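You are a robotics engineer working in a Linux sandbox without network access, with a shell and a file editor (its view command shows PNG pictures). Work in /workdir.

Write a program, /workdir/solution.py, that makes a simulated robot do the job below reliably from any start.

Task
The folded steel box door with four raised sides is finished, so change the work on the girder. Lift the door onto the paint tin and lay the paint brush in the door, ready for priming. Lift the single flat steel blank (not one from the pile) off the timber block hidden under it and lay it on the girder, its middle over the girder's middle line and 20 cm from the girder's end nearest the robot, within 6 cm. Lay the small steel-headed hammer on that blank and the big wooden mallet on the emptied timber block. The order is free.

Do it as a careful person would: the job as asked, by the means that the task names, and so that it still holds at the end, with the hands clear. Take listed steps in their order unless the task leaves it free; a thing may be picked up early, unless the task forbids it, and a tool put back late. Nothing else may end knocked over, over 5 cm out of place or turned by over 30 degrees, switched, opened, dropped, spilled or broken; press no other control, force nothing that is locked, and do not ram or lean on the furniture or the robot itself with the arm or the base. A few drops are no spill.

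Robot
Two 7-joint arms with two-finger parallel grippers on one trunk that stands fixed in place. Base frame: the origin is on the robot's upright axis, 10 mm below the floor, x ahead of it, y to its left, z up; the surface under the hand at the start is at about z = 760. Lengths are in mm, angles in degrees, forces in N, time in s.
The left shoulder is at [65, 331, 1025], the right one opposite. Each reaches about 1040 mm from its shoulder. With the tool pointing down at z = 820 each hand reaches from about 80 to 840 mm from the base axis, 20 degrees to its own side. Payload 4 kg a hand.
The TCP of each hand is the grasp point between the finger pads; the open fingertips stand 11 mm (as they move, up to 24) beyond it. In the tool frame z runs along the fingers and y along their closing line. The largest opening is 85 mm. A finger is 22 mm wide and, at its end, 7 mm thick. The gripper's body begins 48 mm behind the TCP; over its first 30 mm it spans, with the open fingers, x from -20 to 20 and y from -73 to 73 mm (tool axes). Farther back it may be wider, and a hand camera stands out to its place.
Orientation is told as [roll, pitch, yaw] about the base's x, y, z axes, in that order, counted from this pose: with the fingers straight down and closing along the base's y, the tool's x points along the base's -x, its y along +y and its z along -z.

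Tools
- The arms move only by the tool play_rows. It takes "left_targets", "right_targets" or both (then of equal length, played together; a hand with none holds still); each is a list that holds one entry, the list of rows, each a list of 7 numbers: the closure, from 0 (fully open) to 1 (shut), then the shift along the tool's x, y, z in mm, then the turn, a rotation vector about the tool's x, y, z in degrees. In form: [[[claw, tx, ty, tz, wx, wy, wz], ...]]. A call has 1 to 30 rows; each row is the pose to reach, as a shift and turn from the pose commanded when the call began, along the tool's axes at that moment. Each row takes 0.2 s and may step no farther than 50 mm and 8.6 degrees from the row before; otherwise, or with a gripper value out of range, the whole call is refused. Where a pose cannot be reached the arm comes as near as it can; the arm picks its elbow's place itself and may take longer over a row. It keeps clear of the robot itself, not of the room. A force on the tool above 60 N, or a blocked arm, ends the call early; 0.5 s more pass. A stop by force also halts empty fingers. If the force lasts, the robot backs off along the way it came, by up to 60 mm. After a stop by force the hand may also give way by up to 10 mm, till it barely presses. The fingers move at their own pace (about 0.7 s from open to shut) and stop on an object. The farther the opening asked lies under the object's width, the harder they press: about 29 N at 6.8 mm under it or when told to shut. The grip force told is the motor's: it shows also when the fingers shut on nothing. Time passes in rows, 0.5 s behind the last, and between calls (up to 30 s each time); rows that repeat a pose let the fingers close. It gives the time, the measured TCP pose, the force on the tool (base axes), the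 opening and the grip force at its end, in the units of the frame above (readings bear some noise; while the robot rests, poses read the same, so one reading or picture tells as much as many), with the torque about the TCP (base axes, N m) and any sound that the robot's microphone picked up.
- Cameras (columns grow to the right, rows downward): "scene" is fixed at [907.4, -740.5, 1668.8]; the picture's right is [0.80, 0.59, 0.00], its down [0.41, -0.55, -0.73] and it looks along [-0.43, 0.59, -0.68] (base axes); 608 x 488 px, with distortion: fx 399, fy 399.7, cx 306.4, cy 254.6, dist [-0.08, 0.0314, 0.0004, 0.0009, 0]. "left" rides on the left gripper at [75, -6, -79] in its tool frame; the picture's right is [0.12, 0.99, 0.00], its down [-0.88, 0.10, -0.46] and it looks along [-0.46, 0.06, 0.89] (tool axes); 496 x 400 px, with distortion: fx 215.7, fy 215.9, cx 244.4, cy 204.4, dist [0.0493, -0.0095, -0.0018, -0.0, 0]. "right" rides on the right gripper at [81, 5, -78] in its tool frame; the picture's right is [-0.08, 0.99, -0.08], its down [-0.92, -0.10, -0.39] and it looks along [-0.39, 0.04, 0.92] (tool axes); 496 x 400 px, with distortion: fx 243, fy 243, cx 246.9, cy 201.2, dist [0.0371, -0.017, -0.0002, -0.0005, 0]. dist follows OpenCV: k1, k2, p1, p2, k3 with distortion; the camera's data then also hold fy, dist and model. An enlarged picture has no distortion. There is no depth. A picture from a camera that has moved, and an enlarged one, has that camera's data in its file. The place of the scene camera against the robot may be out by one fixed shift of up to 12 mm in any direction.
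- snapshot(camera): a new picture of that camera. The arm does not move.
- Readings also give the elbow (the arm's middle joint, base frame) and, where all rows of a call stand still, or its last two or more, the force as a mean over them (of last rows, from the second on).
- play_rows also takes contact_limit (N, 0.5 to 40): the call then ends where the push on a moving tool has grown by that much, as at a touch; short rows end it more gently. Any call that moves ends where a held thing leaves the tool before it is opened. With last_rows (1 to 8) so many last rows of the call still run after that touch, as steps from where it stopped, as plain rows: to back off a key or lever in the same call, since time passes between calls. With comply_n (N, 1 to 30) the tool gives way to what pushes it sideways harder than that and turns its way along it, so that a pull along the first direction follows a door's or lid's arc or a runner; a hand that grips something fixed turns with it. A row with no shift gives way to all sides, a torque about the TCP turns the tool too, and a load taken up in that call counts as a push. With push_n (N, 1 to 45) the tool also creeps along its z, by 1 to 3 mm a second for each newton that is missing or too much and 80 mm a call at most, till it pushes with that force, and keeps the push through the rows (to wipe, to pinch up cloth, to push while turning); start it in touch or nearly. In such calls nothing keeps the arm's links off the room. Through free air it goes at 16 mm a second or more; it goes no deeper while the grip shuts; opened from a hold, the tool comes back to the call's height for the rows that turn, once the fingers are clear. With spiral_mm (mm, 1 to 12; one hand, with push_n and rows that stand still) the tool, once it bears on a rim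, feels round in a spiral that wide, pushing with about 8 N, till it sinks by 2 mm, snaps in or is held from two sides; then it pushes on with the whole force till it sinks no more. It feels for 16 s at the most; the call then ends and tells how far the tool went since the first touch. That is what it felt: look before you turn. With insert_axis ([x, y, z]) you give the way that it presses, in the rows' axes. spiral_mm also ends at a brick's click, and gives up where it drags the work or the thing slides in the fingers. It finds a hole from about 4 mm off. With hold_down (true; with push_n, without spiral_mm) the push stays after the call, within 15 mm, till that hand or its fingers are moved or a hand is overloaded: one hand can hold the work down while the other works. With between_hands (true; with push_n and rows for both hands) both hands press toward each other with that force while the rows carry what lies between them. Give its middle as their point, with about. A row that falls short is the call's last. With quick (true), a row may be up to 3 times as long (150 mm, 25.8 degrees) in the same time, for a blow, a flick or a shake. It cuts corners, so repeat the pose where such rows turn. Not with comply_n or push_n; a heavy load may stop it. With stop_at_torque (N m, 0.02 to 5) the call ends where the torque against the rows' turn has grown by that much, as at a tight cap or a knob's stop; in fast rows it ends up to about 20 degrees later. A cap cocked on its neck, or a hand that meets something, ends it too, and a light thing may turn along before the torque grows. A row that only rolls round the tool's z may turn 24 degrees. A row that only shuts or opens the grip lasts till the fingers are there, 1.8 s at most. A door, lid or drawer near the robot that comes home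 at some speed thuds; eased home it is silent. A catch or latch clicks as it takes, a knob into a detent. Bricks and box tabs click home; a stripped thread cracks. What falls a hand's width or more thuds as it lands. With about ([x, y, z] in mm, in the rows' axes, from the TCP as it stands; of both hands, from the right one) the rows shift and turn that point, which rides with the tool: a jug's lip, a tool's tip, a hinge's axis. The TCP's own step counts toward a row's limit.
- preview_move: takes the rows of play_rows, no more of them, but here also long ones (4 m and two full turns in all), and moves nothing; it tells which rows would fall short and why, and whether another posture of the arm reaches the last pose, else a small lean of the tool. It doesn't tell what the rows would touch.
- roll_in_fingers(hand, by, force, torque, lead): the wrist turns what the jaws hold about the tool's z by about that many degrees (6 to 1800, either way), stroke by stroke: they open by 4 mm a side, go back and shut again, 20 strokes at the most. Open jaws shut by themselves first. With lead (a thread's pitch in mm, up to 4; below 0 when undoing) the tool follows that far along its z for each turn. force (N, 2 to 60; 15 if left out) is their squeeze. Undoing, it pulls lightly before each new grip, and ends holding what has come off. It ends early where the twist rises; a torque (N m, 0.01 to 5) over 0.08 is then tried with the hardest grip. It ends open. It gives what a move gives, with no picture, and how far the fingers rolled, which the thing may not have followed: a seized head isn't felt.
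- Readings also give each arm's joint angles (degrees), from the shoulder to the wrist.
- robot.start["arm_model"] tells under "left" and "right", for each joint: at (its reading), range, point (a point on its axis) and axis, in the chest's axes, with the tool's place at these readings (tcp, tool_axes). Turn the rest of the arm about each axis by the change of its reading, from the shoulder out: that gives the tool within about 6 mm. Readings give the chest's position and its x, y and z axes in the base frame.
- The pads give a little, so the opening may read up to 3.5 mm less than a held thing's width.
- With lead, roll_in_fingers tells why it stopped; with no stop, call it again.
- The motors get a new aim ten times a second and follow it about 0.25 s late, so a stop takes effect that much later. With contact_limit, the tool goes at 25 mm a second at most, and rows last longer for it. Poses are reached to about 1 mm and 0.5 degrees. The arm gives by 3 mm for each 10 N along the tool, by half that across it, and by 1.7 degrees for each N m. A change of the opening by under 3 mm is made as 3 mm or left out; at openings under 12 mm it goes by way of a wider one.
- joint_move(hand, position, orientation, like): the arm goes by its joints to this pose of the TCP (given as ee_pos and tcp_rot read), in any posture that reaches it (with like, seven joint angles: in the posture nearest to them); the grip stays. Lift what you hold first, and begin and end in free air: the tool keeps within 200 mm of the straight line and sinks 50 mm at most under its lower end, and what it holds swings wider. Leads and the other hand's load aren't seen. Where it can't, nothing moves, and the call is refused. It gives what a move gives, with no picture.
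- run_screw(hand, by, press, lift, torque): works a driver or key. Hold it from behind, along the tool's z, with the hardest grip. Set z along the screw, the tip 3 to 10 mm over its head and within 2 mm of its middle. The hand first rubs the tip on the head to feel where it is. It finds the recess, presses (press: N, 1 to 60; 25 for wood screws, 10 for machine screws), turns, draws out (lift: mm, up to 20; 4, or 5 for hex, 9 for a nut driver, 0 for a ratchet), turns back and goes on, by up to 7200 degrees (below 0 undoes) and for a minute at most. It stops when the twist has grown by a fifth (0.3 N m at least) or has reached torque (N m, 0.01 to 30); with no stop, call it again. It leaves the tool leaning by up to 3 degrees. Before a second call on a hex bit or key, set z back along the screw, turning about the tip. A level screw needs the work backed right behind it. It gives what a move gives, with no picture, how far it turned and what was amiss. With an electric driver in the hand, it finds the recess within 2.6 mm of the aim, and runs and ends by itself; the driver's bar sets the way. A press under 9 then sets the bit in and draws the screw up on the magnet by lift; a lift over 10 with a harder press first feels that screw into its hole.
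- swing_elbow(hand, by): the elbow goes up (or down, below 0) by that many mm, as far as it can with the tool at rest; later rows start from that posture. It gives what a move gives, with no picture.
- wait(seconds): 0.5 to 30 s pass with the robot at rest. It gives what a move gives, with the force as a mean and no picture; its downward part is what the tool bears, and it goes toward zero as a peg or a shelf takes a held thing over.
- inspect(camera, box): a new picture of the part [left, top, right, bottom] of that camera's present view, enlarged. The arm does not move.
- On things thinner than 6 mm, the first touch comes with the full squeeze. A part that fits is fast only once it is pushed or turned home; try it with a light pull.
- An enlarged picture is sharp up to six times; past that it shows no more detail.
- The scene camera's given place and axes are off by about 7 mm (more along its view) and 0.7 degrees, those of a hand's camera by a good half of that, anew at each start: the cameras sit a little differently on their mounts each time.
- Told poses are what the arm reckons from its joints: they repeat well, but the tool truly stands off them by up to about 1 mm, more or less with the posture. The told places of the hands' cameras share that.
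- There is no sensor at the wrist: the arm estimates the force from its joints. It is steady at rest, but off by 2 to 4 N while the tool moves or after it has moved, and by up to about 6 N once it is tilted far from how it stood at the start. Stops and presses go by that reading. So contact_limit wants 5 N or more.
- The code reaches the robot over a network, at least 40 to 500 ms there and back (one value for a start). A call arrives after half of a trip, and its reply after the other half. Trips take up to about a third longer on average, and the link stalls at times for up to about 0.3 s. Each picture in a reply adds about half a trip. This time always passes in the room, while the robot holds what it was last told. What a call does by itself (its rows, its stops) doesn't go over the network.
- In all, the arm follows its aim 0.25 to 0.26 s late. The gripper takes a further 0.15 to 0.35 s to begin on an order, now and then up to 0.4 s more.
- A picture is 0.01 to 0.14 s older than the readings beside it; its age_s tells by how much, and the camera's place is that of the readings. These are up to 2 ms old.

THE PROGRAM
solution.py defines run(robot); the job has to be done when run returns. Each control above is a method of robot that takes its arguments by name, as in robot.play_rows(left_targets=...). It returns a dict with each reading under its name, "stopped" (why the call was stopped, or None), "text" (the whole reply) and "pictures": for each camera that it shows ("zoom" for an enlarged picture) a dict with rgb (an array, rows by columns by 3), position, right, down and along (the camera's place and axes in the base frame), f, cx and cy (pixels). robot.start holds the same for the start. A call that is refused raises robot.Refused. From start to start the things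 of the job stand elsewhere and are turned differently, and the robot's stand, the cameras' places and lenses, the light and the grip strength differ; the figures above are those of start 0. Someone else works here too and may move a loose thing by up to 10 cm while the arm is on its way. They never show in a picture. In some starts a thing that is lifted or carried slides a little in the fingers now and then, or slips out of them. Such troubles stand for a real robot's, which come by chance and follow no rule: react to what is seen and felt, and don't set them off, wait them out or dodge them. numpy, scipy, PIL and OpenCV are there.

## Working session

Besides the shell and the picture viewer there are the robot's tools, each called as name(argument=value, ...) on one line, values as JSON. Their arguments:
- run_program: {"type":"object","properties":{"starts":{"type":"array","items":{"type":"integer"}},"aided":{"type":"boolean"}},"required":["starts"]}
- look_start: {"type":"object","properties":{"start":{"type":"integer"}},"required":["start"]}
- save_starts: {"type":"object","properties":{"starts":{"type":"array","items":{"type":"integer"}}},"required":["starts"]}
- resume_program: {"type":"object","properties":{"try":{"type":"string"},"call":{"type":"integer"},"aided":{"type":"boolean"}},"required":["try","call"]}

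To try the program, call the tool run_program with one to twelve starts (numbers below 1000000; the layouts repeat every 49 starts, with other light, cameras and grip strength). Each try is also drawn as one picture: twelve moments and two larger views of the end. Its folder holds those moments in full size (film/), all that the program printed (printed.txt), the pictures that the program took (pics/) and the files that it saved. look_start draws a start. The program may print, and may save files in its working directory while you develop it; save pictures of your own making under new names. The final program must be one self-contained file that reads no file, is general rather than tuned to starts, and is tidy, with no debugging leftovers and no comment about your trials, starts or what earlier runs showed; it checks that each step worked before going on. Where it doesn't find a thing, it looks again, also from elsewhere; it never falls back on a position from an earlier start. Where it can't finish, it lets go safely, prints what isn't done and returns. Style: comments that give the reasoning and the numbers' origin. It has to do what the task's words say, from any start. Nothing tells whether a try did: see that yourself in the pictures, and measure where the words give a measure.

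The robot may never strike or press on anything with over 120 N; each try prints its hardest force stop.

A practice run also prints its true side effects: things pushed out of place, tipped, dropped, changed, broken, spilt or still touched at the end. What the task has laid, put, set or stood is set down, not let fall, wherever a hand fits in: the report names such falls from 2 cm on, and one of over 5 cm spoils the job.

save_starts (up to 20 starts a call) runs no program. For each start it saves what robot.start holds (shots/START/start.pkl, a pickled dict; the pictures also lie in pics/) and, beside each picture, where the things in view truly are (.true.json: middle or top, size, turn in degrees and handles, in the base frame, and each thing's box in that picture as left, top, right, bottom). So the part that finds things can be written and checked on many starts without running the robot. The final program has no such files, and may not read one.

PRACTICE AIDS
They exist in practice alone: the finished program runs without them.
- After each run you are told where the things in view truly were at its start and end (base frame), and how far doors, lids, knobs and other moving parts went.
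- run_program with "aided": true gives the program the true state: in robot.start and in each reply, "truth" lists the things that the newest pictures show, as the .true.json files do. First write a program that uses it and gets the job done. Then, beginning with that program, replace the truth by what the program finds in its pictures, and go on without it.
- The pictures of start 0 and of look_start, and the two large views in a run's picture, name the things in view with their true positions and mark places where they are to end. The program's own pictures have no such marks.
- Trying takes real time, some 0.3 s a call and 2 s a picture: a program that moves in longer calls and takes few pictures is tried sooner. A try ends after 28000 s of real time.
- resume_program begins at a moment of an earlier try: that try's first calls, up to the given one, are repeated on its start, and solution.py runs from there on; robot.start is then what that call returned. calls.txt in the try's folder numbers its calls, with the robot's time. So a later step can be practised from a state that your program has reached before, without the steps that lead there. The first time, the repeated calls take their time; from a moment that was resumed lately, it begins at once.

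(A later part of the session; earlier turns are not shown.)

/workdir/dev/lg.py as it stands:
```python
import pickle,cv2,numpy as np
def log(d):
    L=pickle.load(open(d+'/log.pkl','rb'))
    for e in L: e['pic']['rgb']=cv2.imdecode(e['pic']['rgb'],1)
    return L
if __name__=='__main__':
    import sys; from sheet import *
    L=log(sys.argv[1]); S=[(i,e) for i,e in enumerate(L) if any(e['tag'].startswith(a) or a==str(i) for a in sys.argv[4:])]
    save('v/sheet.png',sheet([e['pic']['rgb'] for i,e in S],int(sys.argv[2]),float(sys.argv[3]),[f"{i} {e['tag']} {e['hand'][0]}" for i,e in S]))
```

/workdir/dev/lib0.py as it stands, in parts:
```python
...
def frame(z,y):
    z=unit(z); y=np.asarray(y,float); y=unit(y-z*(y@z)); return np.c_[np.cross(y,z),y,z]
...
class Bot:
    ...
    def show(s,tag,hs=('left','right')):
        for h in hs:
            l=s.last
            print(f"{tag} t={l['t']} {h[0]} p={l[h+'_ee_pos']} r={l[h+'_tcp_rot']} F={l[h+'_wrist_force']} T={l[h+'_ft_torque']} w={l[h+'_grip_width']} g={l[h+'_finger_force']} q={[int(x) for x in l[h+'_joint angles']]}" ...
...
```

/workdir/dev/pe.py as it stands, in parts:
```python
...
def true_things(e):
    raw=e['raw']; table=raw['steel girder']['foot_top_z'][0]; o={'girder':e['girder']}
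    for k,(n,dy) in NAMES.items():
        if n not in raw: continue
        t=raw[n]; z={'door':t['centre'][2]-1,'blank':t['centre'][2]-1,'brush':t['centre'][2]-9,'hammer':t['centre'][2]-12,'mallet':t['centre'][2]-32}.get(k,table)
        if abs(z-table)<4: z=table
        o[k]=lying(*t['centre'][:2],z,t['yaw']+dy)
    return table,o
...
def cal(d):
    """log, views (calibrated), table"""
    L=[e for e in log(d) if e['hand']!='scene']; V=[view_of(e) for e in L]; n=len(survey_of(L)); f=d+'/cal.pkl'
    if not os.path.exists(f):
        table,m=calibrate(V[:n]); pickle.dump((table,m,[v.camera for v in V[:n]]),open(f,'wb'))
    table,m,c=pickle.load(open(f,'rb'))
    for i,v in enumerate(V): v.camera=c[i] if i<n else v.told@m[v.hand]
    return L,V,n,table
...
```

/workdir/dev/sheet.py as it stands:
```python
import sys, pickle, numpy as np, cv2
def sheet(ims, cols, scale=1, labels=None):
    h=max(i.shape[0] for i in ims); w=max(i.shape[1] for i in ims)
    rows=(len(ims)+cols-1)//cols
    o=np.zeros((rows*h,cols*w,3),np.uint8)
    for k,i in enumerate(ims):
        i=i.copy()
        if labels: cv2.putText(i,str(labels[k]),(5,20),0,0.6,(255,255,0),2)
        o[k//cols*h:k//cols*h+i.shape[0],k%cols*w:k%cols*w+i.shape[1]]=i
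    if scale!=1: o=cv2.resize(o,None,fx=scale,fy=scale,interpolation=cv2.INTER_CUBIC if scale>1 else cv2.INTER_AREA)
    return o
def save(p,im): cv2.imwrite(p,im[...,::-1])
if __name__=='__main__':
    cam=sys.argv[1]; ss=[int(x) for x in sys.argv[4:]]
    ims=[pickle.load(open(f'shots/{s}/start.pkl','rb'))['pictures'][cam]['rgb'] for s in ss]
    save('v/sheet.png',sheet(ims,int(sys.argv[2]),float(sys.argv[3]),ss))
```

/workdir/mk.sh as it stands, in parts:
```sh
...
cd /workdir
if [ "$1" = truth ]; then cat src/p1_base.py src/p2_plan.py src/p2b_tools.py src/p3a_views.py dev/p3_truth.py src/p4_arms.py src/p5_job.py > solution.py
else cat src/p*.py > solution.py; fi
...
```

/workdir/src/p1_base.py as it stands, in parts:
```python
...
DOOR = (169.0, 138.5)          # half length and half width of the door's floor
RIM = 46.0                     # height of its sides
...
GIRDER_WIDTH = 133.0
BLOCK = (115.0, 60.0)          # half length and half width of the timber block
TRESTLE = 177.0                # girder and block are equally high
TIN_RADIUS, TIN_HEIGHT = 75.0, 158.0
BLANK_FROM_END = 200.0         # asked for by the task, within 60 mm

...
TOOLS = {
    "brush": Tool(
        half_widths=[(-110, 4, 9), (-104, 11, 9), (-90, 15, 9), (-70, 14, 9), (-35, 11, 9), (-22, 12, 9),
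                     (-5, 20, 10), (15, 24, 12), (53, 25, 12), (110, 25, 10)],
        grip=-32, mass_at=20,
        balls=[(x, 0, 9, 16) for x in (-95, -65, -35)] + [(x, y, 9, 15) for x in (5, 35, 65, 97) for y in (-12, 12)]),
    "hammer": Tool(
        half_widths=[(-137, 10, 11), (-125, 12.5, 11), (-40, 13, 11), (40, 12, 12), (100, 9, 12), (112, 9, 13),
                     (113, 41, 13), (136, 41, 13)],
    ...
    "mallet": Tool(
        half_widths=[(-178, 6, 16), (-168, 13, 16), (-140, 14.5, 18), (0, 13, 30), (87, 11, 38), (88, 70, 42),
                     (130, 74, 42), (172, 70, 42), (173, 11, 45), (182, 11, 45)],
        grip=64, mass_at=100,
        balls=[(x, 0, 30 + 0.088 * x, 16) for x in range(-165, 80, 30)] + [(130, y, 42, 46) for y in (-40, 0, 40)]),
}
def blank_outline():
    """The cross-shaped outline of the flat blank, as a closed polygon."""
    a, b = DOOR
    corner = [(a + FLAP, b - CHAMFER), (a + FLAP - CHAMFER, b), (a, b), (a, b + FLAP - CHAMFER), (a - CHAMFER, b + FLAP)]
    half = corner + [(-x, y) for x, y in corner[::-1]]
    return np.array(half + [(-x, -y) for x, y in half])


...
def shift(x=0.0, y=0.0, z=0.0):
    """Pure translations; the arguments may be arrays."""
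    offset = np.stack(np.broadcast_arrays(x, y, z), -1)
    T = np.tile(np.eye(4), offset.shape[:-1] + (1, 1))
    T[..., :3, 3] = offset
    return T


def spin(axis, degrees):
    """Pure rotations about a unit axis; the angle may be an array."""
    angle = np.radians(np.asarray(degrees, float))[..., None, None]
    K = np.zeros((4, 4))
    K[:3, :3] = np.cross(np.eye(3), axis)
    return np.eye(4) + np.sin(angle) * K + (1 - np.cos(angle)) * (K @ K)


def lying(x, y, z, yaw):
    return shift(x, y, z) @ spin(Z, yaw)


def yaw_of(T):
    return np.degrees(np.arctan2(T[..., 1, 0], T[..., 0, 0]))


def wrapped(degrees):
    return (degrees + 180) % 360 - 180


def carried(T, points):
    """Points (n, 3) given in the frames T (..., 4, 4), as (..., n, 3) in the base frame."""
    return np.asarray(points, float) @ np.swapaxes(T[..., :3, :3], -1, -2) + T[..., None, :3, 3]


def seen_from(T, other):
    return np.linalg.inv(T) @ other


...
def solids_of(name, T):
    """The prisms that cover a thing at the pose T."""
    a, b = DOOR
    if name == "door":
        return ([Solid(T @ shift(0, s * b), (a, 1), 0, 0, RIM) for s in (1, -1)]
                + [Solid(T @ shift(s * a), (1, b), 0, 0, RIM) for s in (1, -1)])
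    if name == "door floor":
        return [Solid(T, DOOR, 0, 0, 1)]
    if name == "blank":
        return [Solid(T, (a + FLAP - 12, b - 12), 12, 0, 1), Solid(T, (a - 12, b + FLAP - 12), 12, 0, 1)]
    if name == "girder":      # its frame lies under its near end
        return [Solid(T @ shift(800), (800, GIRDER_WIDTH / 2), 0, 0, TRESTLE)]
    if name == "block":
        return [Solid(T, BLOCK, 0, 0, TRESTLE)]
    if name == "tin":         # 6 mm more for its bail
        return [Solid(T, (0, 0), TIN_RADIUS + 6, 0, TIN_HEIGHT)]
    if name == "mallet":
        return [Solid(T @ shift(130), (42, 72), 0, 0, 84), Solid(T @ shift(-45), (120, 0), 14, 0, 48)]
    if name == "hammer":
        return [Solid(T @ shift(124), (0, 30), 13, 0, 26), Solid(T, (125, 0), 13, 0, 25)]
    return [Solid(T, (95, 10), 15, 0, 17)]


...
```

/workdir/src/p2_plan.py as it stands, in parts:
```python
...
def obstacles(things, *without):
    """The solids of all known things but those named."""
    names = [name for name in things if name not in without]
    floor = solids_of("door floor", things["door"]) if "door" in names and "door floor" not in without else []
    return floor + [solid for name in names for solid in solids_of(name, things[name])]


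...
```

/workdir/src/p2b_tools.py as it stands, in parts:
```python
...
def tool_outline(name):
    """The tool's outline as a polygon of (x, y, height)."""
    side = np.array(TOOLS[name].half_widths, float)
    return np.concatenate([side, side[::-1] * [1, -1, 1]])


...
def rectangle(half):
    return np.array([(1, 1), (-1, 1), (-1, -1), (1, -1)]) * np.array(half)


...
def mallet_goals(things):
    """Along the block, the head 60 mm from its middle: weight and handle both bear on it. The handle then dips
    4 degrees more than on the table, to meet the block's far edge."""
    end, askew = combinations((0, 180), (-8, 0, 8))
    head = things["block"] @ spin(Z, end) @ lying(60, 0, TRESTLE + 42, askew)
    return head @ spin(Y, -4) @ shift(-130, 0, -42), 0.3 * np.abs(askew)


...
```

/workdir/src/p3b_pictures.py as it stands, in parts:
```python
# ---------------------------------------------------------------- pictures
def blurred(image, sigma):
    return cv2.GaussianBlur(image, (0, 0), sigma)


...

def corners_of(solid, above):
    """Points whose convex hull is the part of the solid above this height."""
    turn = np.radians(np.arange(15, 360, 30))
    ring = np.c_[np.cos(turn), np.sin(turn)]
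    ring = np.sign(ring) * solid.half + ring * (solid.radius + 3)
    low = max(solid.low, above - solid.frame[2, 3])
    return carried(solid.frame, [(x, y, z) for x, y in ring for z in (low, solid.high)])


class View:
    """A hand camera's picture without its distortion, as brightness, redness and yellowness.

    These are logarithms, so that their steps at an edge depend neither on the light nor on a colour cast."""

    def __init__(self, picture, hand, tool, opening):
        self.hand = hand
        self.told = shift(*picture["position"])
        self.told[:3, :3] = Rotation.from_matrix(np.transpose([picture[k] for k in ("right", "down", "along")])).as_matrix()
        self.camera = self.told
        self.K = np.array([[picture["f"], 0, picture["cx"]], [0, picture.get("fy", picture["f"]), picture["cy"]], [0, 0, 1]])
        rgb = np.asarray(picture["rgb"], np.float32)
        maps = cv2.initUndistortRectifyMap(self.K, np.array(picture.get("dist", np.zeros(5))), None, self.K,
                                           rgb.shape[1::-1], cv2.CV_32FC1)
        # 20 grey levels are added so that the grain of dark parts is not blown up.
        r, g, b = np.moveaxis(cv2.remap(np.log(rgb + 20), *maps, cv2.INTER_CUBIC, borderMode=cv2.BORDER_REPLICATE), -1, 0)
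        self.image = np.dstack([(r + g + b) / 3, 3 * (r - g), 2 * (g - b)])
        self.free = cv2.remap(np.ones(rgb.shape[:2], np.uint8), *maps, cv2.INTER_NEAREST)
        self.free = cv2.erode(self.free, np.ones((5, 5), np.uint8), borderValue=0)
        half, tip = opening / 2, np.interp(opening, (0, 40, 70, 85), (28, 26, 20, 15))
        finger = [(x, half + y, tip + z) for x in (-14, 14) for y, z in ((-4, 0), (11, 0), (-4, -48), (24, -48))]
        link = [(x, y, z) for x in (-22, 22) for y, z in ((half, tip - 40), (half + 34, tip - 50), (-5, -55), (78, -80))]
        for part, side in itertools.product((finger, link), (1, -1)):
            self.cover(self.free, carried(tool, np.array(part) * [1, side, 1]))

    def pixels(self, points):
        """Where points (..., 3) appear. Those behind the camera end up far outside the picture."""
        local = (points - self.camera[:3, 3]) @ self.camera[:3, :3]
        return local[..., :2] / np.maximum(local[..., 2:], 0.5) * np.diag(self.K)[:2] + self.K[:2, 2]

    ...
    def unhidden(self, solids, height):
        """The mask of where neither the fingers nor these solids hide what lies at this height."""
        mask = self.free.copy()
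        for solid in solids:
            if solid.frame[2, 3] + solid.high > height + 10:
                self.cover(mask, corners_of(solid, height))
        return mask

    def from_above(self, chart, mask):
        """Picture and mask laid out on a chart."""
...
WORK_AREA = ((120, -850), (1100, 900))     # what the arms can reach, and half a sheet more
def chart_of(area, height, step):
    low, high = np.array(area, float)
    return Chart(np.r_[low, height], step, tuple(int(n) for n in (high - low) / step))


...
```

View /workdir/v/sheet.png

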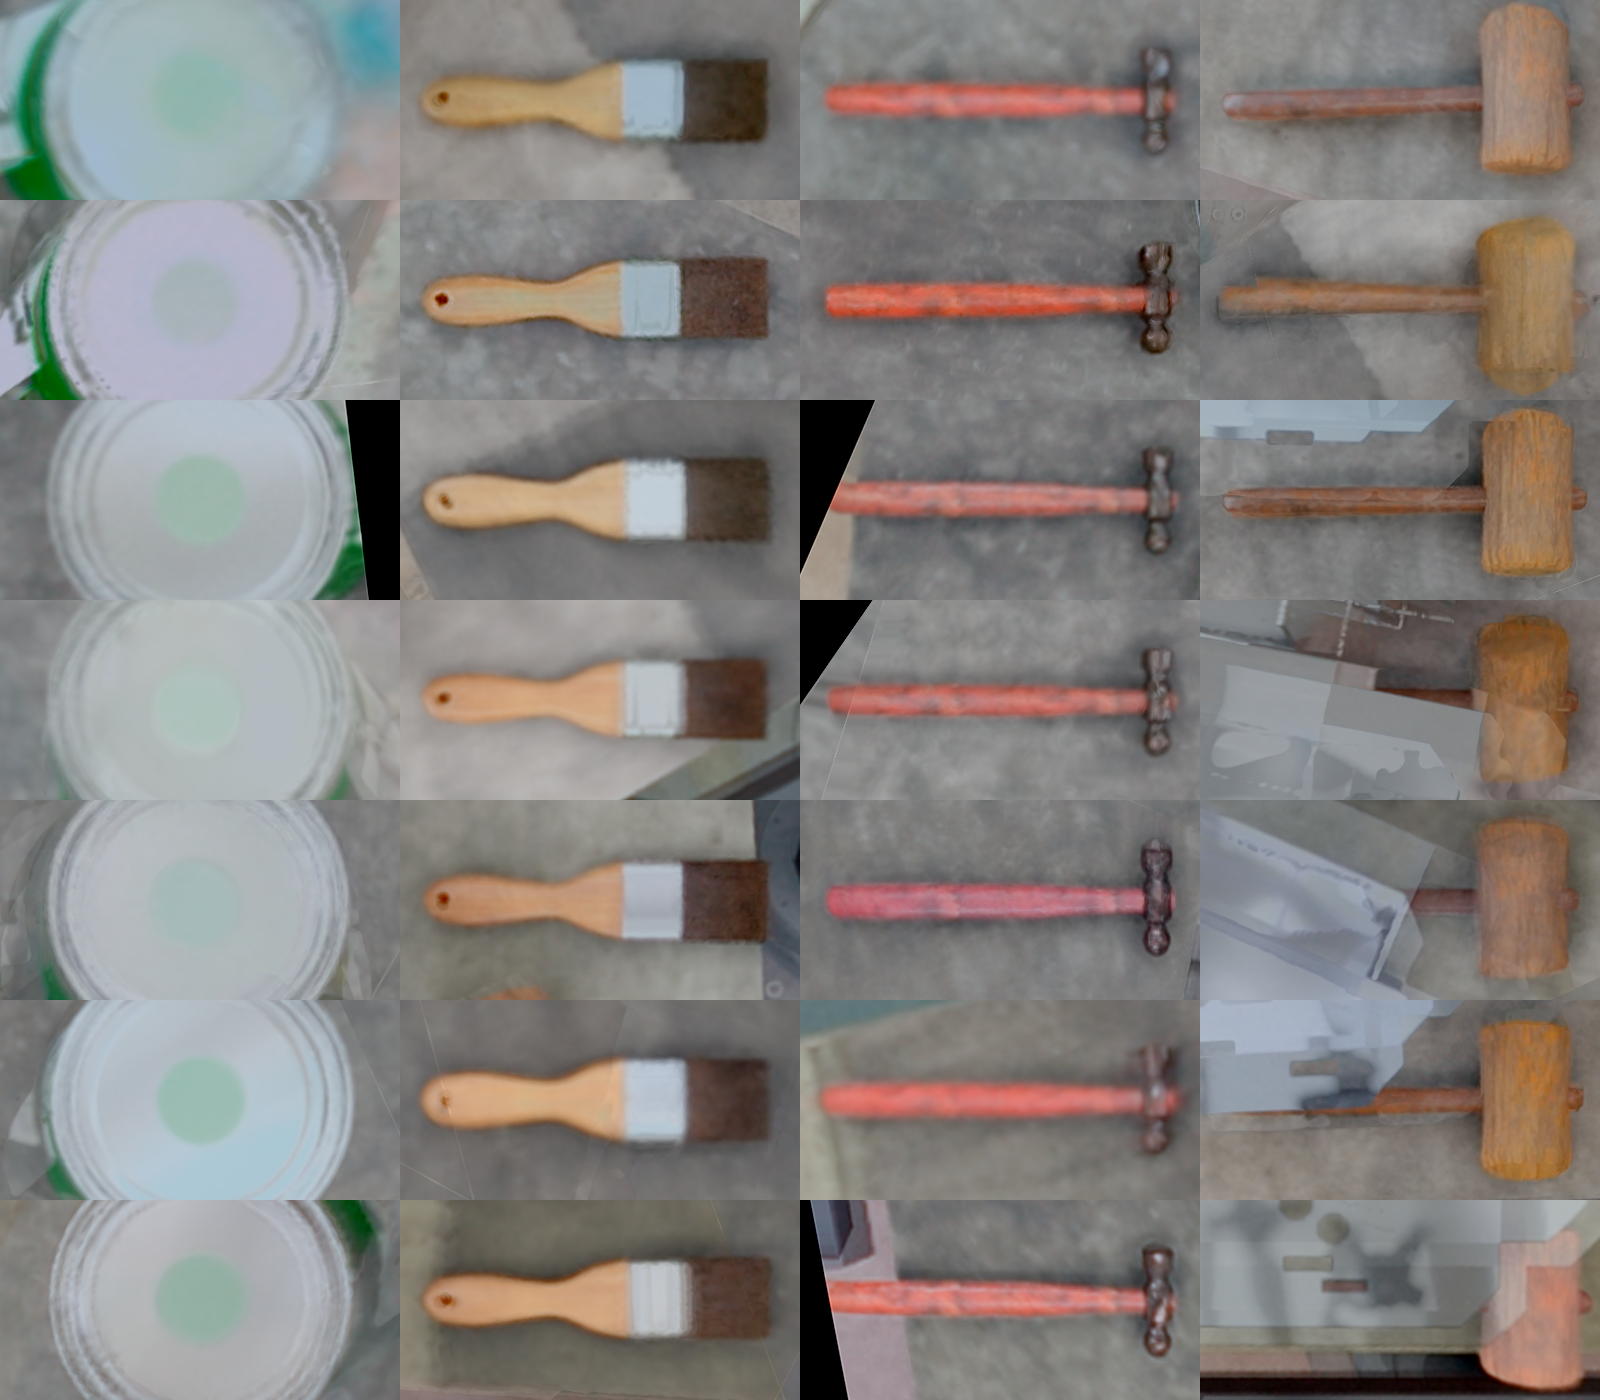

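```bash
cd /workdir && python - <<'EOF'
import sys; sys.path.insert(0,'dev'); from ed import *
sub('src/p3b_pictures.py',
("as brightness, redness and yellowness.","as brightness and warmth of colour."),
("self.image = np.dstack([(r + g + b) / 3, 3 * (r - g), 2 * (g - b)])\n","self.image = np.dstack([(r + g + b) / 3, 2.5 * (r - g) + 0.5 * (g - b)])\n        self.edges = edge_field(self.image)\n"),
("def corners_of(",'''def edge_field(image):
    """For each pixel: its edge as a vector at twice the angle, so that light-to-dark and dark-to-light count alike
    (bright steel mirrors both), and the way in which the colour grows cooler.

    Both are set against the contrast round about: a clean edge gives about 1, whether faint or strong."""
    smooth = blurred(image, 0.7)
    gx, gy = (cv2.Scharr(smooth, -1, *order, scale=1 / 32) for order in ((1, 0), (0, 1)))
    about = 2 * blurred(gx * gx + gy * gy, 3) + FAINT ** 2
    both, warmth = about.sum(-1), np.sqrt(about[..., 1])
    return np.dstack([(gx * gx - gy * gy).sum(-1) / both, 2 * (gx * gy).sum(-1) / both,
                      -gx[..., 1] / warmth, -gy[..., 1] / warmth])


def corners_of('''),
("def blurred(","FAINT = 0.025              # change a pixel that the table's grain and the cameras' noise seldom pass\n\n\ndef blurred("))
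EOF
cat > src/p3c_match.py <<'EOF'


# ---------------------------------------------------------------- finding things by their outlines
# Points along a thing's edges, in its own frame. With a radius, the point lies on the axis of something round and
# the edge is its silhouette. An edge shows where one of its two faces is turned to the camera. Outlines run
# anticlockwise; `wooden` says that the inside is warmer in colour. Each part has to be seen for itself.
Edges = namedtuple("Edges", "point tangent radius faces wooden part")


def edges_along(corners, spacing, radius=0, faces=(Z, Z), wooden=False, part=0):
    corners = np.array(corners, float)
    gone = np.r_[0, np.cumsum(np.linalg.norm(np.diff(corners, axis=0), axis=-1))]
    count = max(round(gone[-1] / spacing), 1)
    at = (np.arange(count) + 0.5) * gone[-1] / count
    behind, point, ahead = (np.transpose([np.interp(at + d, gone, values) for values in corners.T]) for d in (-1, 0, 1))
    return Edges(point, (ahead - behind) / 2, np.interp(at, gone, radius + 0 * gone), np.tile(faces, (count, 1, 1)),
                 np.full(count, wooden), np.full(count, part))


def ring_edges(frame, radius, spacing, **options):
    """The rim of a cylinder's end, which faces along the frame's z."""
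    count = round(2 * np.pi * radius / spacing)
    return [edges_along(carried(T, [(radius, -2, 0), (radius, 2, 0)]), spacing, faces=(T[:3, 0], T[:3, 2]), **options)
            for T in frame @ spin(Z, np.arange(count) * 360 / count)]


def box_edges(half, height, spacing):
    """The top's outline and the foot's. Long sides and ends are parts, since each fixes one direction."""
    corners, edges = rectangle(half), []
    for i, out in enumerate((Y, -X, -Y, X)):
        side = corners[[i, (i + 1) % 4]]
        edges += [edges_along(np.c_[side, [height] * 2], spacing, part=i % 2),
                  edges_along(np.c_[side, [0, 0]], 3 * spacing, faces=(out, out), part=i % 2)]
    return edges


def rod_edges(axis, radius, spacing, **options):
    return [edges_along(np.array(axis)[::way], spacing, np.broadcast_to(radius, len(axis))[::way], **options) for way in (1, -1)]


def edges_of(name):
    if name == "door":
        edges = box_edges(DOOR, RIM, 12)
    elif name == "block":
        edges = box_edges(BLOCK, TRESTLE, 8)
    elif name == "blank":
        outline = np.c_[blank_outline(), np.ones(20)]
        edges = [edges_along([a, b], 12, part=int(a[1] != b[1])) for a, b in zip(outline, np.roll(outline, -1, 0))]
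    elif name == "girder":
        y = GIRDER_WIDTH / 2
        edges = [edges_along([(0, s * y, TRESTLE), (600, s * y, TRESTLE)], 15) for s in (1, -1)]
        edges += [edges_along([(0, y, TRESTLE), (0, -y, TRESTLE)], 4, part=1)]
    elif name == "tin":       # the lid's rim, its inner ring, the foot and the sides
        edges = ring_edges(shift(z=TIN_HEIGHT), TIN_RADIUS, 8) + ring_edges(shift(z=TIN_HEIGHT - 2), 52, 16)
        edges += ring_edges(spin(X, 180), TIN_RADIUS, 16) + rod_edges([0 * Z, TIN_HEIGHT * Z], TIN_RADIUS, 16)
    elif name == "brush":     # the handle, the ferrule's two ends, and ferrule and bristles together
        handle = np.roll(tool_outline(name)[::-1], 10, 0)[2:-2]
        edges = [edges_along(handle, 6, wooden=True), edges_along([(15, -24, 16), (15, 24, 16)], 6, wooden=True),
                 edges_along([(53, -24, 16), (53, 24, 16)], 4, part=1),
                 edges_along([(15, -25, 10), (109, -25, 10), (109, 25, 10), (15, 25, 10)], 7, part=1)]
    else:
        x, radius, z = np.array(TOOLS[name].half_widths, float)[:6 if name == "hammer" else 5].T
        edges = rod_edges(np.c_[x, 0 * x, z], radius, 9, wooden=True)
        edges += [edges_along([(x[0], 7, z[0]), (x[0], -7, z[0])], 3, wooden=True)]
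        if name == "hammer":
            edges += rod_edges([(126, 14, 13), (126, 40, 13)], 11.5, 4, part=1)
            edges += rod_edges([(126, -14, 13), (126, -40, 13)], 11.5, 4, part=1)
            edges += [edges_along([(120, y, 13), (132, y, 13)], 4, part=1) for y in (42, -42)]
        else:
            edges += rod_edges([(130, y, 42) for y in (-70, 0, 70)], (40, 42, 40), 8, wooden=True, part=1)
            for end in (90, -90):
                edges += ring_edges(shift(130, 0, 42) @ spin(X, end) @ shift(z=72), 39, 12, part=1)
    return Edges(*map(np.concatenate, zip(*edges)))


# For each thing: the height of its main outline, and after what turn it looks the same again.
LOOKS = {"door": (RIM, 180), "blank": (1, 180), "girder": (TRESTLE, 360), "block": (TRESTLE, 180), "tin": (TIN_HEIGHT, 1),
         "brush": (10, 360), "hammer": (12, 360), "mallet": (36, 360)}
EDGES = {name: edges_of(name) for name in LOOKS}


def unit(vectors):
    return vectors / (np.linalg.norm(vectors, axis=-1, keepdims=True) + 1e-9)


def expected_field(outward, wooden):
    """What edge_field gives at edges with these outward directions, scaled such that their product is 1."""
    x, y = outward.T
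    return np.c_[x * x - y * y, 2 * x * y, wooden * x, wooden * y] / (1 + wooden[:, None])


def likely_poses(name, views, masks, area, support, count):
    """The poses on this support at which the thing's outline best fits the views, all laid out at its height."""
    (height, period), edges = LOOKS[name], EDGES[name]
    chart = chart_of(area, support + height, 4.0)
    field, seen = 0, 0.5
    for view, mask in zip(views, masks):
        image, mask = view.from_above(chart, mask)
        mask = cv2.erode(mask, np.ones((3, 3), np.uint8))[..., None]
        field, seen = field + edge_field(image) * mask, seen + mask
    outward = unit(np.cross(edges.tangent, Z))
    flat = (np.abs(edges.point[:, 2] - height) < 25)
    points, outward = (edges.point + edges.radius[:, None] * outward)[flat] / chart.step, outward[flat]
    reach = int(np.linalg.norm(points[:, :2], axis=-1).max()) + 2
    field = np.pad(blurred((field / seen).astype(np.float32), 1.2), ((reach, reach), (reach, reach), (0, 0)))
    yaws = np.linspace(0, period, int(np.radians(period) * reach / 3.5) + 1, endpoint=False)     # 3.5 cells at the far end
    fits = []
    for turn in spin(Z, yaws):
        stencil = np.zeros((2 * reach + 1, 2 * reach + 1, 4), np.float32)
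        column, row = (carried(turn, points)[:, :2].round().astype(int) + reach).T
        np.add.at(stencil, (row, column), expected_field(carried(turn, outward)[:, :2], edges.wooden[flat]))
        fits.append(cv2.matchTemplate(field, stencil, cv2.TM_CCORR))
    fits, poses = np.array(fits), []
    for _ in range(count):
        k, row, column = np.unravel_index(fits.argmax(), fits.shape)
        poses.append(lying(*(chart.corner[:2] + chart.step * np.array([column, row])), support, yaws[k]))
        alike = np.abs(wrapped((yaws - yaws[k]) * 360 / period)) < 25
        fits[alike, max(row - 5, 0):row + 6, max(column - 5, 0):column + 6] = -np.inf
    return poses


def edges_in(view, mask, edges, T):
    """Where the edges lie in this view, their outward directions there, and whether they show."""
    point, tangent = carried(T, edges.point), edges.tangent @ T[:3, :3].T
    to_camera = unit(view.camera[:3, 3] - point)
    aside = np.cross(tangent, to_camera)
    point = point + edges.radius[:, None] * unit(aside)
    at = view.pixels(point)
    along = unit(view.pixels(point + tangent) - at)
    shows = (edges.faces @ T[:3, :3].T * to_camera[:, None]).sum(-1).max(-1) > 0.15
    shows &= (np.linalg.norm(aside, axis=-1) > 0.3) & (sampled(mask, at[None])[0] > 0)
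    return at, np.c_[-along[:, 1], along[:, 0]], shows


def sampled(image, at):
    return cv2.remap(image, np.clip(at, -9, 9999).astype(np.float32), None, cv2.INTER_LINEAR)


# fit: how well the edges in sight match, from 0 (by chance) to about 1. share: how much of the outline is in sight.
Sighting = namedtuple("Sighting", "fit share pose")


def judged(name, views, masks, T):
    edges, total, count = EDGES[name], 0, 0
    for view, mask in zip(views, masks):
        at, outward, shows = edges_in(view, mask, edges, T)
        # The outlines are known to 1.5 mm, so the best within that is taken.
        slack = np.linspace(-1, 1, 5) * (0.4 + 1.5 * view.K[0, 0] / np.linalg.norm(view.camera[:3, 3] - T[:3, 3]))
        across = sampled(view.edges, at[:, None] + slack[:, None] * outward[:, None])
        match = (across * expected_field(outward, edges.wooden)[:, None]).sum(-1).max(-1)
        total, count = total + np.clip(match, -1, 1) * shows, count + shows
    match, shows = total / np.maximum(count, 1), count > 0
    whole = match.sum() / (shows.sum() + 0.1 * len(shows))
    # A part that is hardly in sight is taken to fit as the whole does.
    parts = [(match[own].sum() + 0.2 * own.sum() * whole) / (shows[own].sum() + 0.2 * own.sum())
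             for own in edges.part == np.unique(edges.part)[:, None]]
    return Sighting((whole + 2 * min(parts)) / 3, shows.mean(), T)


def fitted(name, views, masks, T):
    """Slide and turn the thing until its edges lie on those of the pictures, seeking them ever closer by."""
    edges = EDGES[name]
    for scope in (7, 5, 4, 3, 2, 2):      # mm
        normal, pull = np.diag([0.2, 0.2, 2.0]), np.zeros(3)
        for view, mask in zip(views, masks):
            at, outward, shows = edges_in(view, mask, edges, T)
            if not shows.any():
                continue
            scale = view.K[0, 0] / np.maximum((carried(T, edges.point) - view.camera[:3, 3]) @ view.camera[:3, 2], 50)
            offsets = np.linspace(-2.5, 2.5, 31) * scope
            across = sampled(view.edges, at[:, None] + (scale[:, None] * offsets)[..., None] * outward[:, None])
            match = np.maximum((across * expected_field(outward, edges.wooden)[:, None]).sum(-1), 0)
            match = match ** 2 * np.exp(-0.5 * (offsets / scope) ** 2)
            weight = shows * match.max(-1) / (match.max(-1) + 0.1)
            slopes = np.array([((edges_in(view, mask, edges, T @ step)[0] - at) * outward).sum(-1) / scale
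                               for step in (shift(x=1), shift(y=1), spin(Z, 1))])
            normal += slopes * weight @ slopes.T
            pull += slopes * weight @ (match @ offsets / (match.sum(-1) + 1e-9))
        x, y, yaw = np.linalg.solve(normal, pull)
        T = T @ lying(x, y, 0, yaw)
    return judged(name, views, masks, T)
EOF
cat > dev/c3.py <<'EOF'
exec(open('dev/pe.py').read())
def err(name,T,true):
    D=seen_from(true,T); p=LOOKS[name][1]; return D[0,3],D[1,3],(wrapped(yaw_of(D)*360/p)*p/360 if p>1 else 0)
for d in sys.argv[1:]:
    L,V,n,table=cal(d); tt,th=true_things(L[n-1]); V=V[:n]; found={}; o=d[5:]+' '; t0=time.time()
    for name in ('door','blank','tin','brush','hammer','mallet'):
        sup=table+(177 if name in('door','blank') else 0)
        masks=[v.unhidden(obstacles(found),sup+LOOKS[name][0]) for v in V]
        S=[fitted(name,V,masks,T) for T in likely_poses(name,V,masks,WORK_AREA,sup,6)]
        E=[err(name,s.pose,th[name]) for s in S]; ok=[np.hypot(*e[:2])<12 and abs(e[2])<10 for e in E]
        b=int(np.argmax([s.fit for s in S]))
        if name not in TOOLS: found[name]=S[b].pose
        if name=='door': found['girder']=th['girder']
        o+='| %s%s #%d %.2f/%.2f s%.1f (%.0f %.0f %.0f) '%(name[:2],'' if ok[b] else ' WRONG',b,S[b].fit,max([s.fit for s,k in zip(S,ok) if not k]+[0]),S[b].share,*E[b])
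    print(o,'%.0fs'%(time.time()-t0),flush=True)
EOF
export OMP_NUM_THREADS=1; python dev/c3.py runs/008_start{1,26,43} runs/009_*
```

```text
008_start1 | do #0 0.84/0.50 s0.9 (-1 0 -0) | bl #5 0.82/0.49 s1.0 (0 2 -0) | ti #0 0.55/0.39 s0.9 (-2 2 0) | br #0 0.81/0.35 s1.0 (-1 -0 0) | ha #0 0.53/0.41 s1.0 (-1 0 -0) | ma #0 0.73/0.27 s0.9 (-6 1 0)  9s
008_start26 | do #0 0.82/0.50 s0.9 (-1 0 -0) | bl #0 0.85/0.50 s1.0 (-1 1 -0) | ti #0 0.58/0.36 s0.9 (-1 2 0) | br #0 0.85/0.34 s1.0 (-0 1 1) | ha #0 0.63/0.44 s1.0 (-3 0 0) | ma #0 0.71/0.28 s1.0 (-5 1 0)  9s
008_start43 | do #0 0.83/0.53 s0.9 (0 -0 0) | bl #0 0.85/0.53 s1.0 (2 1 0) | ti #0 0.68/0.39 s0.9 (-0 1 0) | br #0 0.84/0.35 s1.0 (0 -0 0) | ha #0 0.57/0.56 s1.0 (-0 1 -1) | ma #0 0.79/0.41 s0.9 (-5 1 -1)  9s
009_start24 | do #0 0.82/0.49 s0.9 (-1 -0 -0) | bl #0 0.86/0.52 s1.0 (1 1 -0) | ti #0 0.55/0.42 s0.9 (-1 -1 0) | br #0 0.86/0.33 s1.0 (-2 1 -0) | ha #0 0.59/0.46 s1.0 (1 -0 -1) | ma #0 0.76/0.28 s0.9 (-6 -1 -0)  9s
009_start29 | do #0 0.85/0.52 s0.9 (-2 -1 0) | bl #0 0.84/0.52 s1.0 (0 0 0) | ti #0 0.65/0.36 s0.9 (-1 -0 0) | br #0 0.85/0.37 s1.0 (-1 -0 -1) | ha #0 0.70/0.47 s1.0 (-1 -1 -0) | ma #0 0.71/0.33 s0.9 (-5 -2 0)  9s
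009_start37 | do #0 0.82/0.47 s0.9 (-1 -0 -0) | bl #0 0.81/0.50 s1.0 (0 0 -0) | ti #0 0.67/0.38 s0.9 (0 0 0) | br #0 0.80/0.35 s1.0 (-1 0 -0) | ha #1 0.53/0.43 s1.0 (-2 0 -0) | ma #0 0.80/0.46 s0.9 (-5 -0 0)  9s
009_start42 | do #5 0.86/0.51 s0.9 (1 -1 -0) | bl #0 0.84/0.54 s1.0 (1 -1 -0) | ti #0 0.61/0.45 s0.9 (0 0 0) | br #0 0.82/0.35 s1.0 (0 1 0) | ha #0 0.69/0.46 s1.0 (-1 1 -1) | ma #0 0.76/0.44 s0.9 (-6 0 -0)  9s
```

```bash
cd /workdir && cat >> dev/pe.py <<'EOF'
def err(name,T,true):
    D=seen_from(true,T); p=LOOKS[name][1]; return D[0,3],D[1,3],(wrapped(yaw_of(D)*360/p)*p/360 if p>1 else 0)
def overlay(v,name,T,size=(480,400),part=None):
    E=EDGES[name]; at,out,sh=edges_in(v,v.free,E,T); sel=sh&((E.part==part) if part is not None else True)
    if sel.sum()<3: return np.zeros((size[1],size[0],3),np.uint8)
    lo,hi=at[sel].min(0)-8,at[sel].max(0)+8; k=min((np.array(size)/(hi-lo)).min(),8); o=np.array(size)/2-k*(lo+hi)/2
    im=cv2.warpAffine(v.rgb,np.array([[k,0,o[0]],[0,k,o[1]]]),size,flags=cv2.INTER_CUBIC)
    for p,n in zip(at[sh]*k+o,out[sh]):
        cv2.line(im,tuple(p.round().astype(int)),tuple((p+5*n).round().astype(int)),(0,255,255),1); cv2.circle(im,tuple(p.round().astype(int)),1,(0,255,0),-1)
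    return im
EOF
cat > dev/c4.py <<'EOF'
exec(open('dev/pe.py').read())
ims=[]
for d in sys.argv[1:]:
    L,V,n,table=cal(d)
    for name in ('hammer','mallet'):
        I=[i for i,e in enumerate(L) if e['tag']=='confirm '+name][:2]
        for i in I: ims.append(overlay(V[i],name,shift(z=table-true_things(L[i])[0])@true_things(L[i])[1][name],part=1 if name=='hammer' else None))
save('v/sheet.png',sheet(ims,4,1))
EOF
export OMP_NUM_THREADS=1; python dev/c4.py runs/009_start{29,42} runs/008_start26
```

```text
(no output)
```

View /workdir/v/sheet.png

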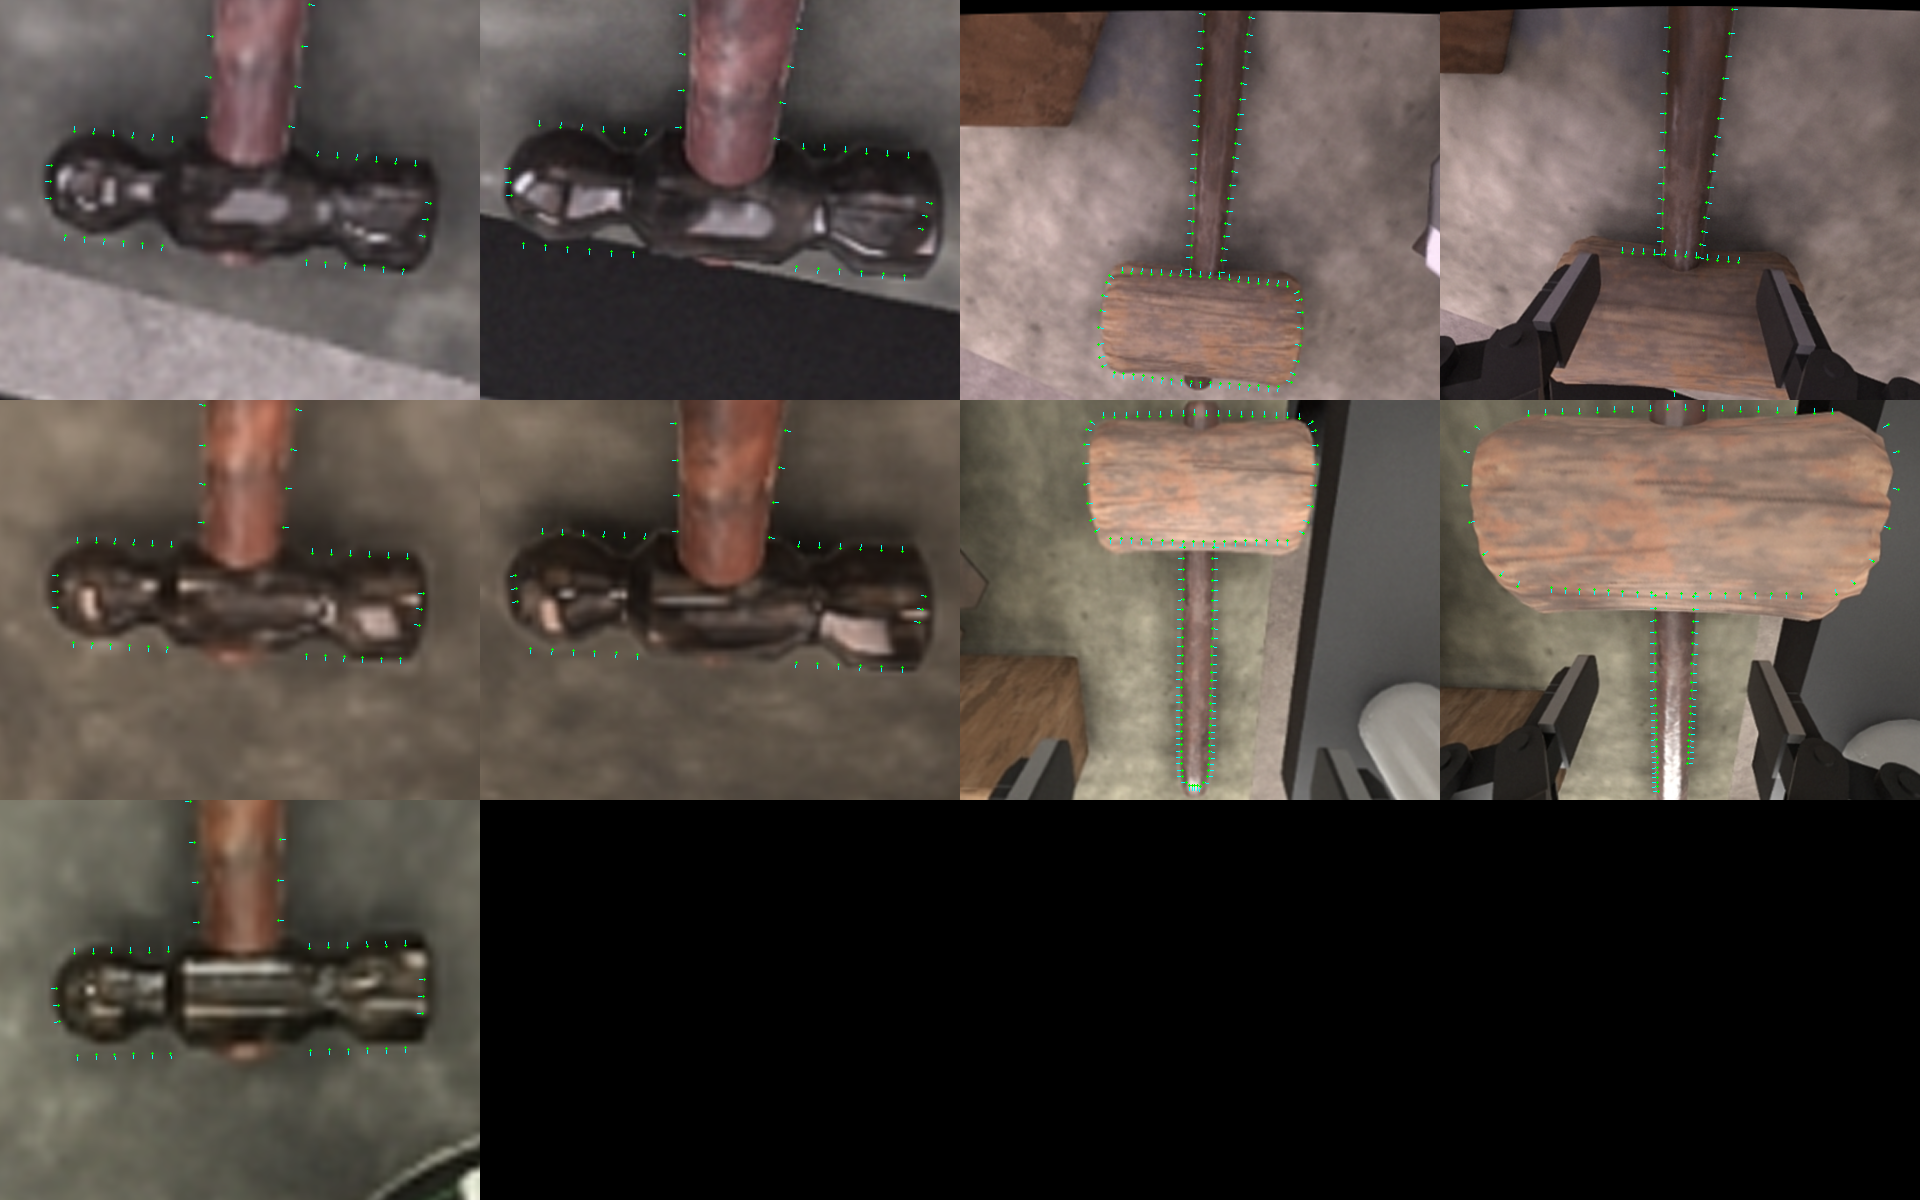

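```bash
cd /workdir && grep -n "130" src/*.py | cut -c1-170; python - <<'EOF'
import sys; sys.path.insert(0,'dev'); from ed import *
sub('src/p1_base.py',
("""[(-178, 6, 16), (-168, 13, 16), (-140, 14.5, 18), (0, 13, 30), (87, 11, 38), (88, 70, 42),
                     (130, 74, 42), (172, 70, 42), (173, 11, 45), (182, 11, 45)]""",
"""[(-182, 7, 15), (-172, 13, 16), (-140, 14, 18), (0, 12, 30), (83, 10, 38), (84, 70, 42),
                     (125, 73, 42), (166, 70, 42), (167, 11, 45), (178, 11, 45)]"""),
("grip=64, mass_at=100","grip=62, mass_at=100"),
("[(130, y, 42, 46)","[(MALLET_HEAD, y, 42, 46)"),("T @ shift(130), (42, 72)","T @ shift(MALLET_HEAD), (42, 72)"),
("(100, 9, 12), (112, 9, 13)","(100, 8.5, 12), (112, 8.5, 13)"),
("BLANK_FROM_END =","MALLET_HEAD = 125.0            # from the mallet's middle to the axis of its head\nBLANK_FROM_END ="))
sub('src/p2b_tools.py',("shift(-130, 0, -42)","shift(-MALLET_HEAD, 0, -42)"))
sub('src/p3c_match.py',
("""            edges += rod_edges([(126, 14, 13), (126, 40, 13)], 11.5, 4, part=1)
            edges += rod_edges([(126, -14, 13), (126, -40, 13)], 11.5, 4, part=1)
            edges += [edges_along([(120, y, 13), (132, y, 13)], 4, part=1) for y in (42, -42)]
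""","""            edges += [edges_along([(114, -7, 17), (114, 7, 17)], 3, wooden=True, part=1)]
            for s in (1, -1):
                edges += rod_edges([(125.5, s * y, 13) for y in (11, 19, 28, 39)], (11, 7.5, 10.5, 10.5), 4, part=1)
                edges += [edges_along([(119, s * 42.5, 13), (132, s * 42.5, 13)], 3, part=1)]
"""),
("[(130, y, 42) for y in (-70, 0, 70)], (40, 42, 40)","[(MALLET_HEAD, y, 42) for y in (-62, 0, 62)], (41.5, 39.5, 41.5)"),
("shift(130, 0, 42) @ spin(X, end) @ shift(z=72), 39","shift(MALLET_HEAD, 0, 42) @ spin(X, end) @ shift(z=72), 35"),
("np.clip(match, -1, 1) * shows","np.clip((match - 0.3) / 0.5, 0, 1) * shows"),
)
sub('dev/c3.py',("'brush','hammer','mallet'","'brush','mallet','hammer'"),("if name not in TOOLS: found","found"))
EOF
export OMP_NUM_THREADS=1; python dev/c3.py runs/008_start{1,26,43} runs/009_*
```

```text
src/p1_base.py:51:                     (130, 74, 42), (172, 70, 42), (173, 11, 45), (182, 11, 45)],
src/p1_base.py:53:        balls=[(x, 0, 30 + 0.088 * x, 16) for x in range(-165, 80, 30)] + [(130, y, 42, 46) for y in (-40, 0, 40)]),
src/p1_base.py:173:        return [Solid(T @ shift(130), (42, 72), 0, 0, 84), Solid(T @ shift(-45), (120, 0), 14, 0, 48)]
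src/p2_plan.py:98:    corners = np.array([(-46, -200), (-55, -130), (-55, -92), (-38, -78), (-20, -76), (-20, -48), (20, -48),
src/p2_plan.py:126:    WAYS = ((100, 0), (130, 0), (130, 60), (130, 120), (200, 120), (200, 180))
src/p2b_tools.py:55:    draws = np.array([0, 40, -40, 80, -80, 130, -130, 180, -180, 240, -240])
src/p2b_tools.py:138:    return head @ spin(Y, -4) @ shift(-130, 0, -42), 0.3 * np.abs(askew)
src/p3a_views.py:22:    "left": [((420, 100, 0), 520, -35, 20, -90), ((720, 130, 200), 450, -18, 38, 0), ((620, 470, 177), 470, 12, 35, 0),
src/p3c_match.py:70:            edges += rod_edges([(130, y, 42) for y in (-70, 0, 70)], (40, 42, 40), 8, wooden=True, part=1)
src/p3c_match.py:72:                edges += ring_edges(shift(130, 0, 42) @ spin(X, end) @ shift(z=72), 39, 12, part=1)
008_start1 | do #0 0.85/0.48 s0.9 (-1 0 -0) | bl #0 0.80/0.46 s1.0 (1 2 -0) | ti #0 0.51/0.34 s0.9 (-2 2 0) | br #0 0.83/0.39 s1.0 (-1 -0 0) | ma #0 0.75/0.24 s0.9 (-1 1 0) | ha #0 0.53/0.39 s1.0 (0 0 -0)  9s
008_start26 | do #0 0.82/0.50 s0.9 (-1 0 -0) | bl #0 0.85/0.47 s1.0 (-1 1 -0) | ti #0 0.55/0.32 s0.9 (-1 2 0) | br #0 0.86/0.37 s1.0 (-0 1 1) | ma #0 0.73/0.33 s1.0 (-0 1 0) | ha #0 0.60/0.37 s1.0 (-1 0 0)  9s
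008_start43 | do #0 0.83/0.51 s0.9 (0 -0 0) | bl #0 0.84/0.52 s1.0 (2 1 0) | ti #0 0.65/0.33 s0.9 (-0 1 0) | br #0 0.84/0.36 s1.0 (0 -0 0) | ma #0 0.79/0.40 s0.9 (-0 1 -0) | ha WRONG #1 0.55/0.55 s1.0 (-59 2 179)  9s
009_start24 | do #0 0.83/0.46 s0.9 (-1 -0 -0) | bl #0 0.86/0.49 s1.0 (1 1 -0) | ti #0 0.51/0.38 s0.9 (-1 -1 0) | br #0 0.86/0.37 s1.0 (-2 1 -0) | ma #0 0.76/0.26 s0.9 (-1 -1 -0) | ha #0 0.57/0.43 s1.0 (1 -0 -1)  9s
009_start29 | do #0 0.85/0.50 s0.9 (-2 -1 0) | bl #0 0.82/0.50 s1.0 (0 0 0) | ti #0 0.62/0.33 s0.9 (-1 -0 0) | br #0 0.85/0.41 s1.0 (-1 -0 -1) | ma #0 0.70/0.33 s0.9 (-0 -1 1) | ha #0 0.71/0.48 s1.0 (0 -1 -0)  9s
009_start37 | do #0 0.83/0.47 s0.9 (-1 -0 -0) | bl #0 0.80/0.48 s1.0 (0 0 -0) | ti #0 0.64/0.34 s0.9 (0 0 0) | br #0 0.80/0.35 s1.0 (-1 0 -0) | ma #0 0.81/0.38 s0.9 (-0 -0 0) | ha #1 0.51/0.42 s1.0 (-1 0 -0)  9s
009_start42 | do #5 0.86/0.50 s0.9 (1 -1 -0) | bl #0 0.84/0.52 s1.0 (1 -1 -0) | ti #0 0.57/0.40 s0.9 (0 0 0) | br #0 0.82/0.36 s1.0 (0 1 0) | ma #0 0.78/0.41 s0.9 (-1 0 -0) | ha #0 0.69/0.42 s1.0 (1 1 -1)  9s
```

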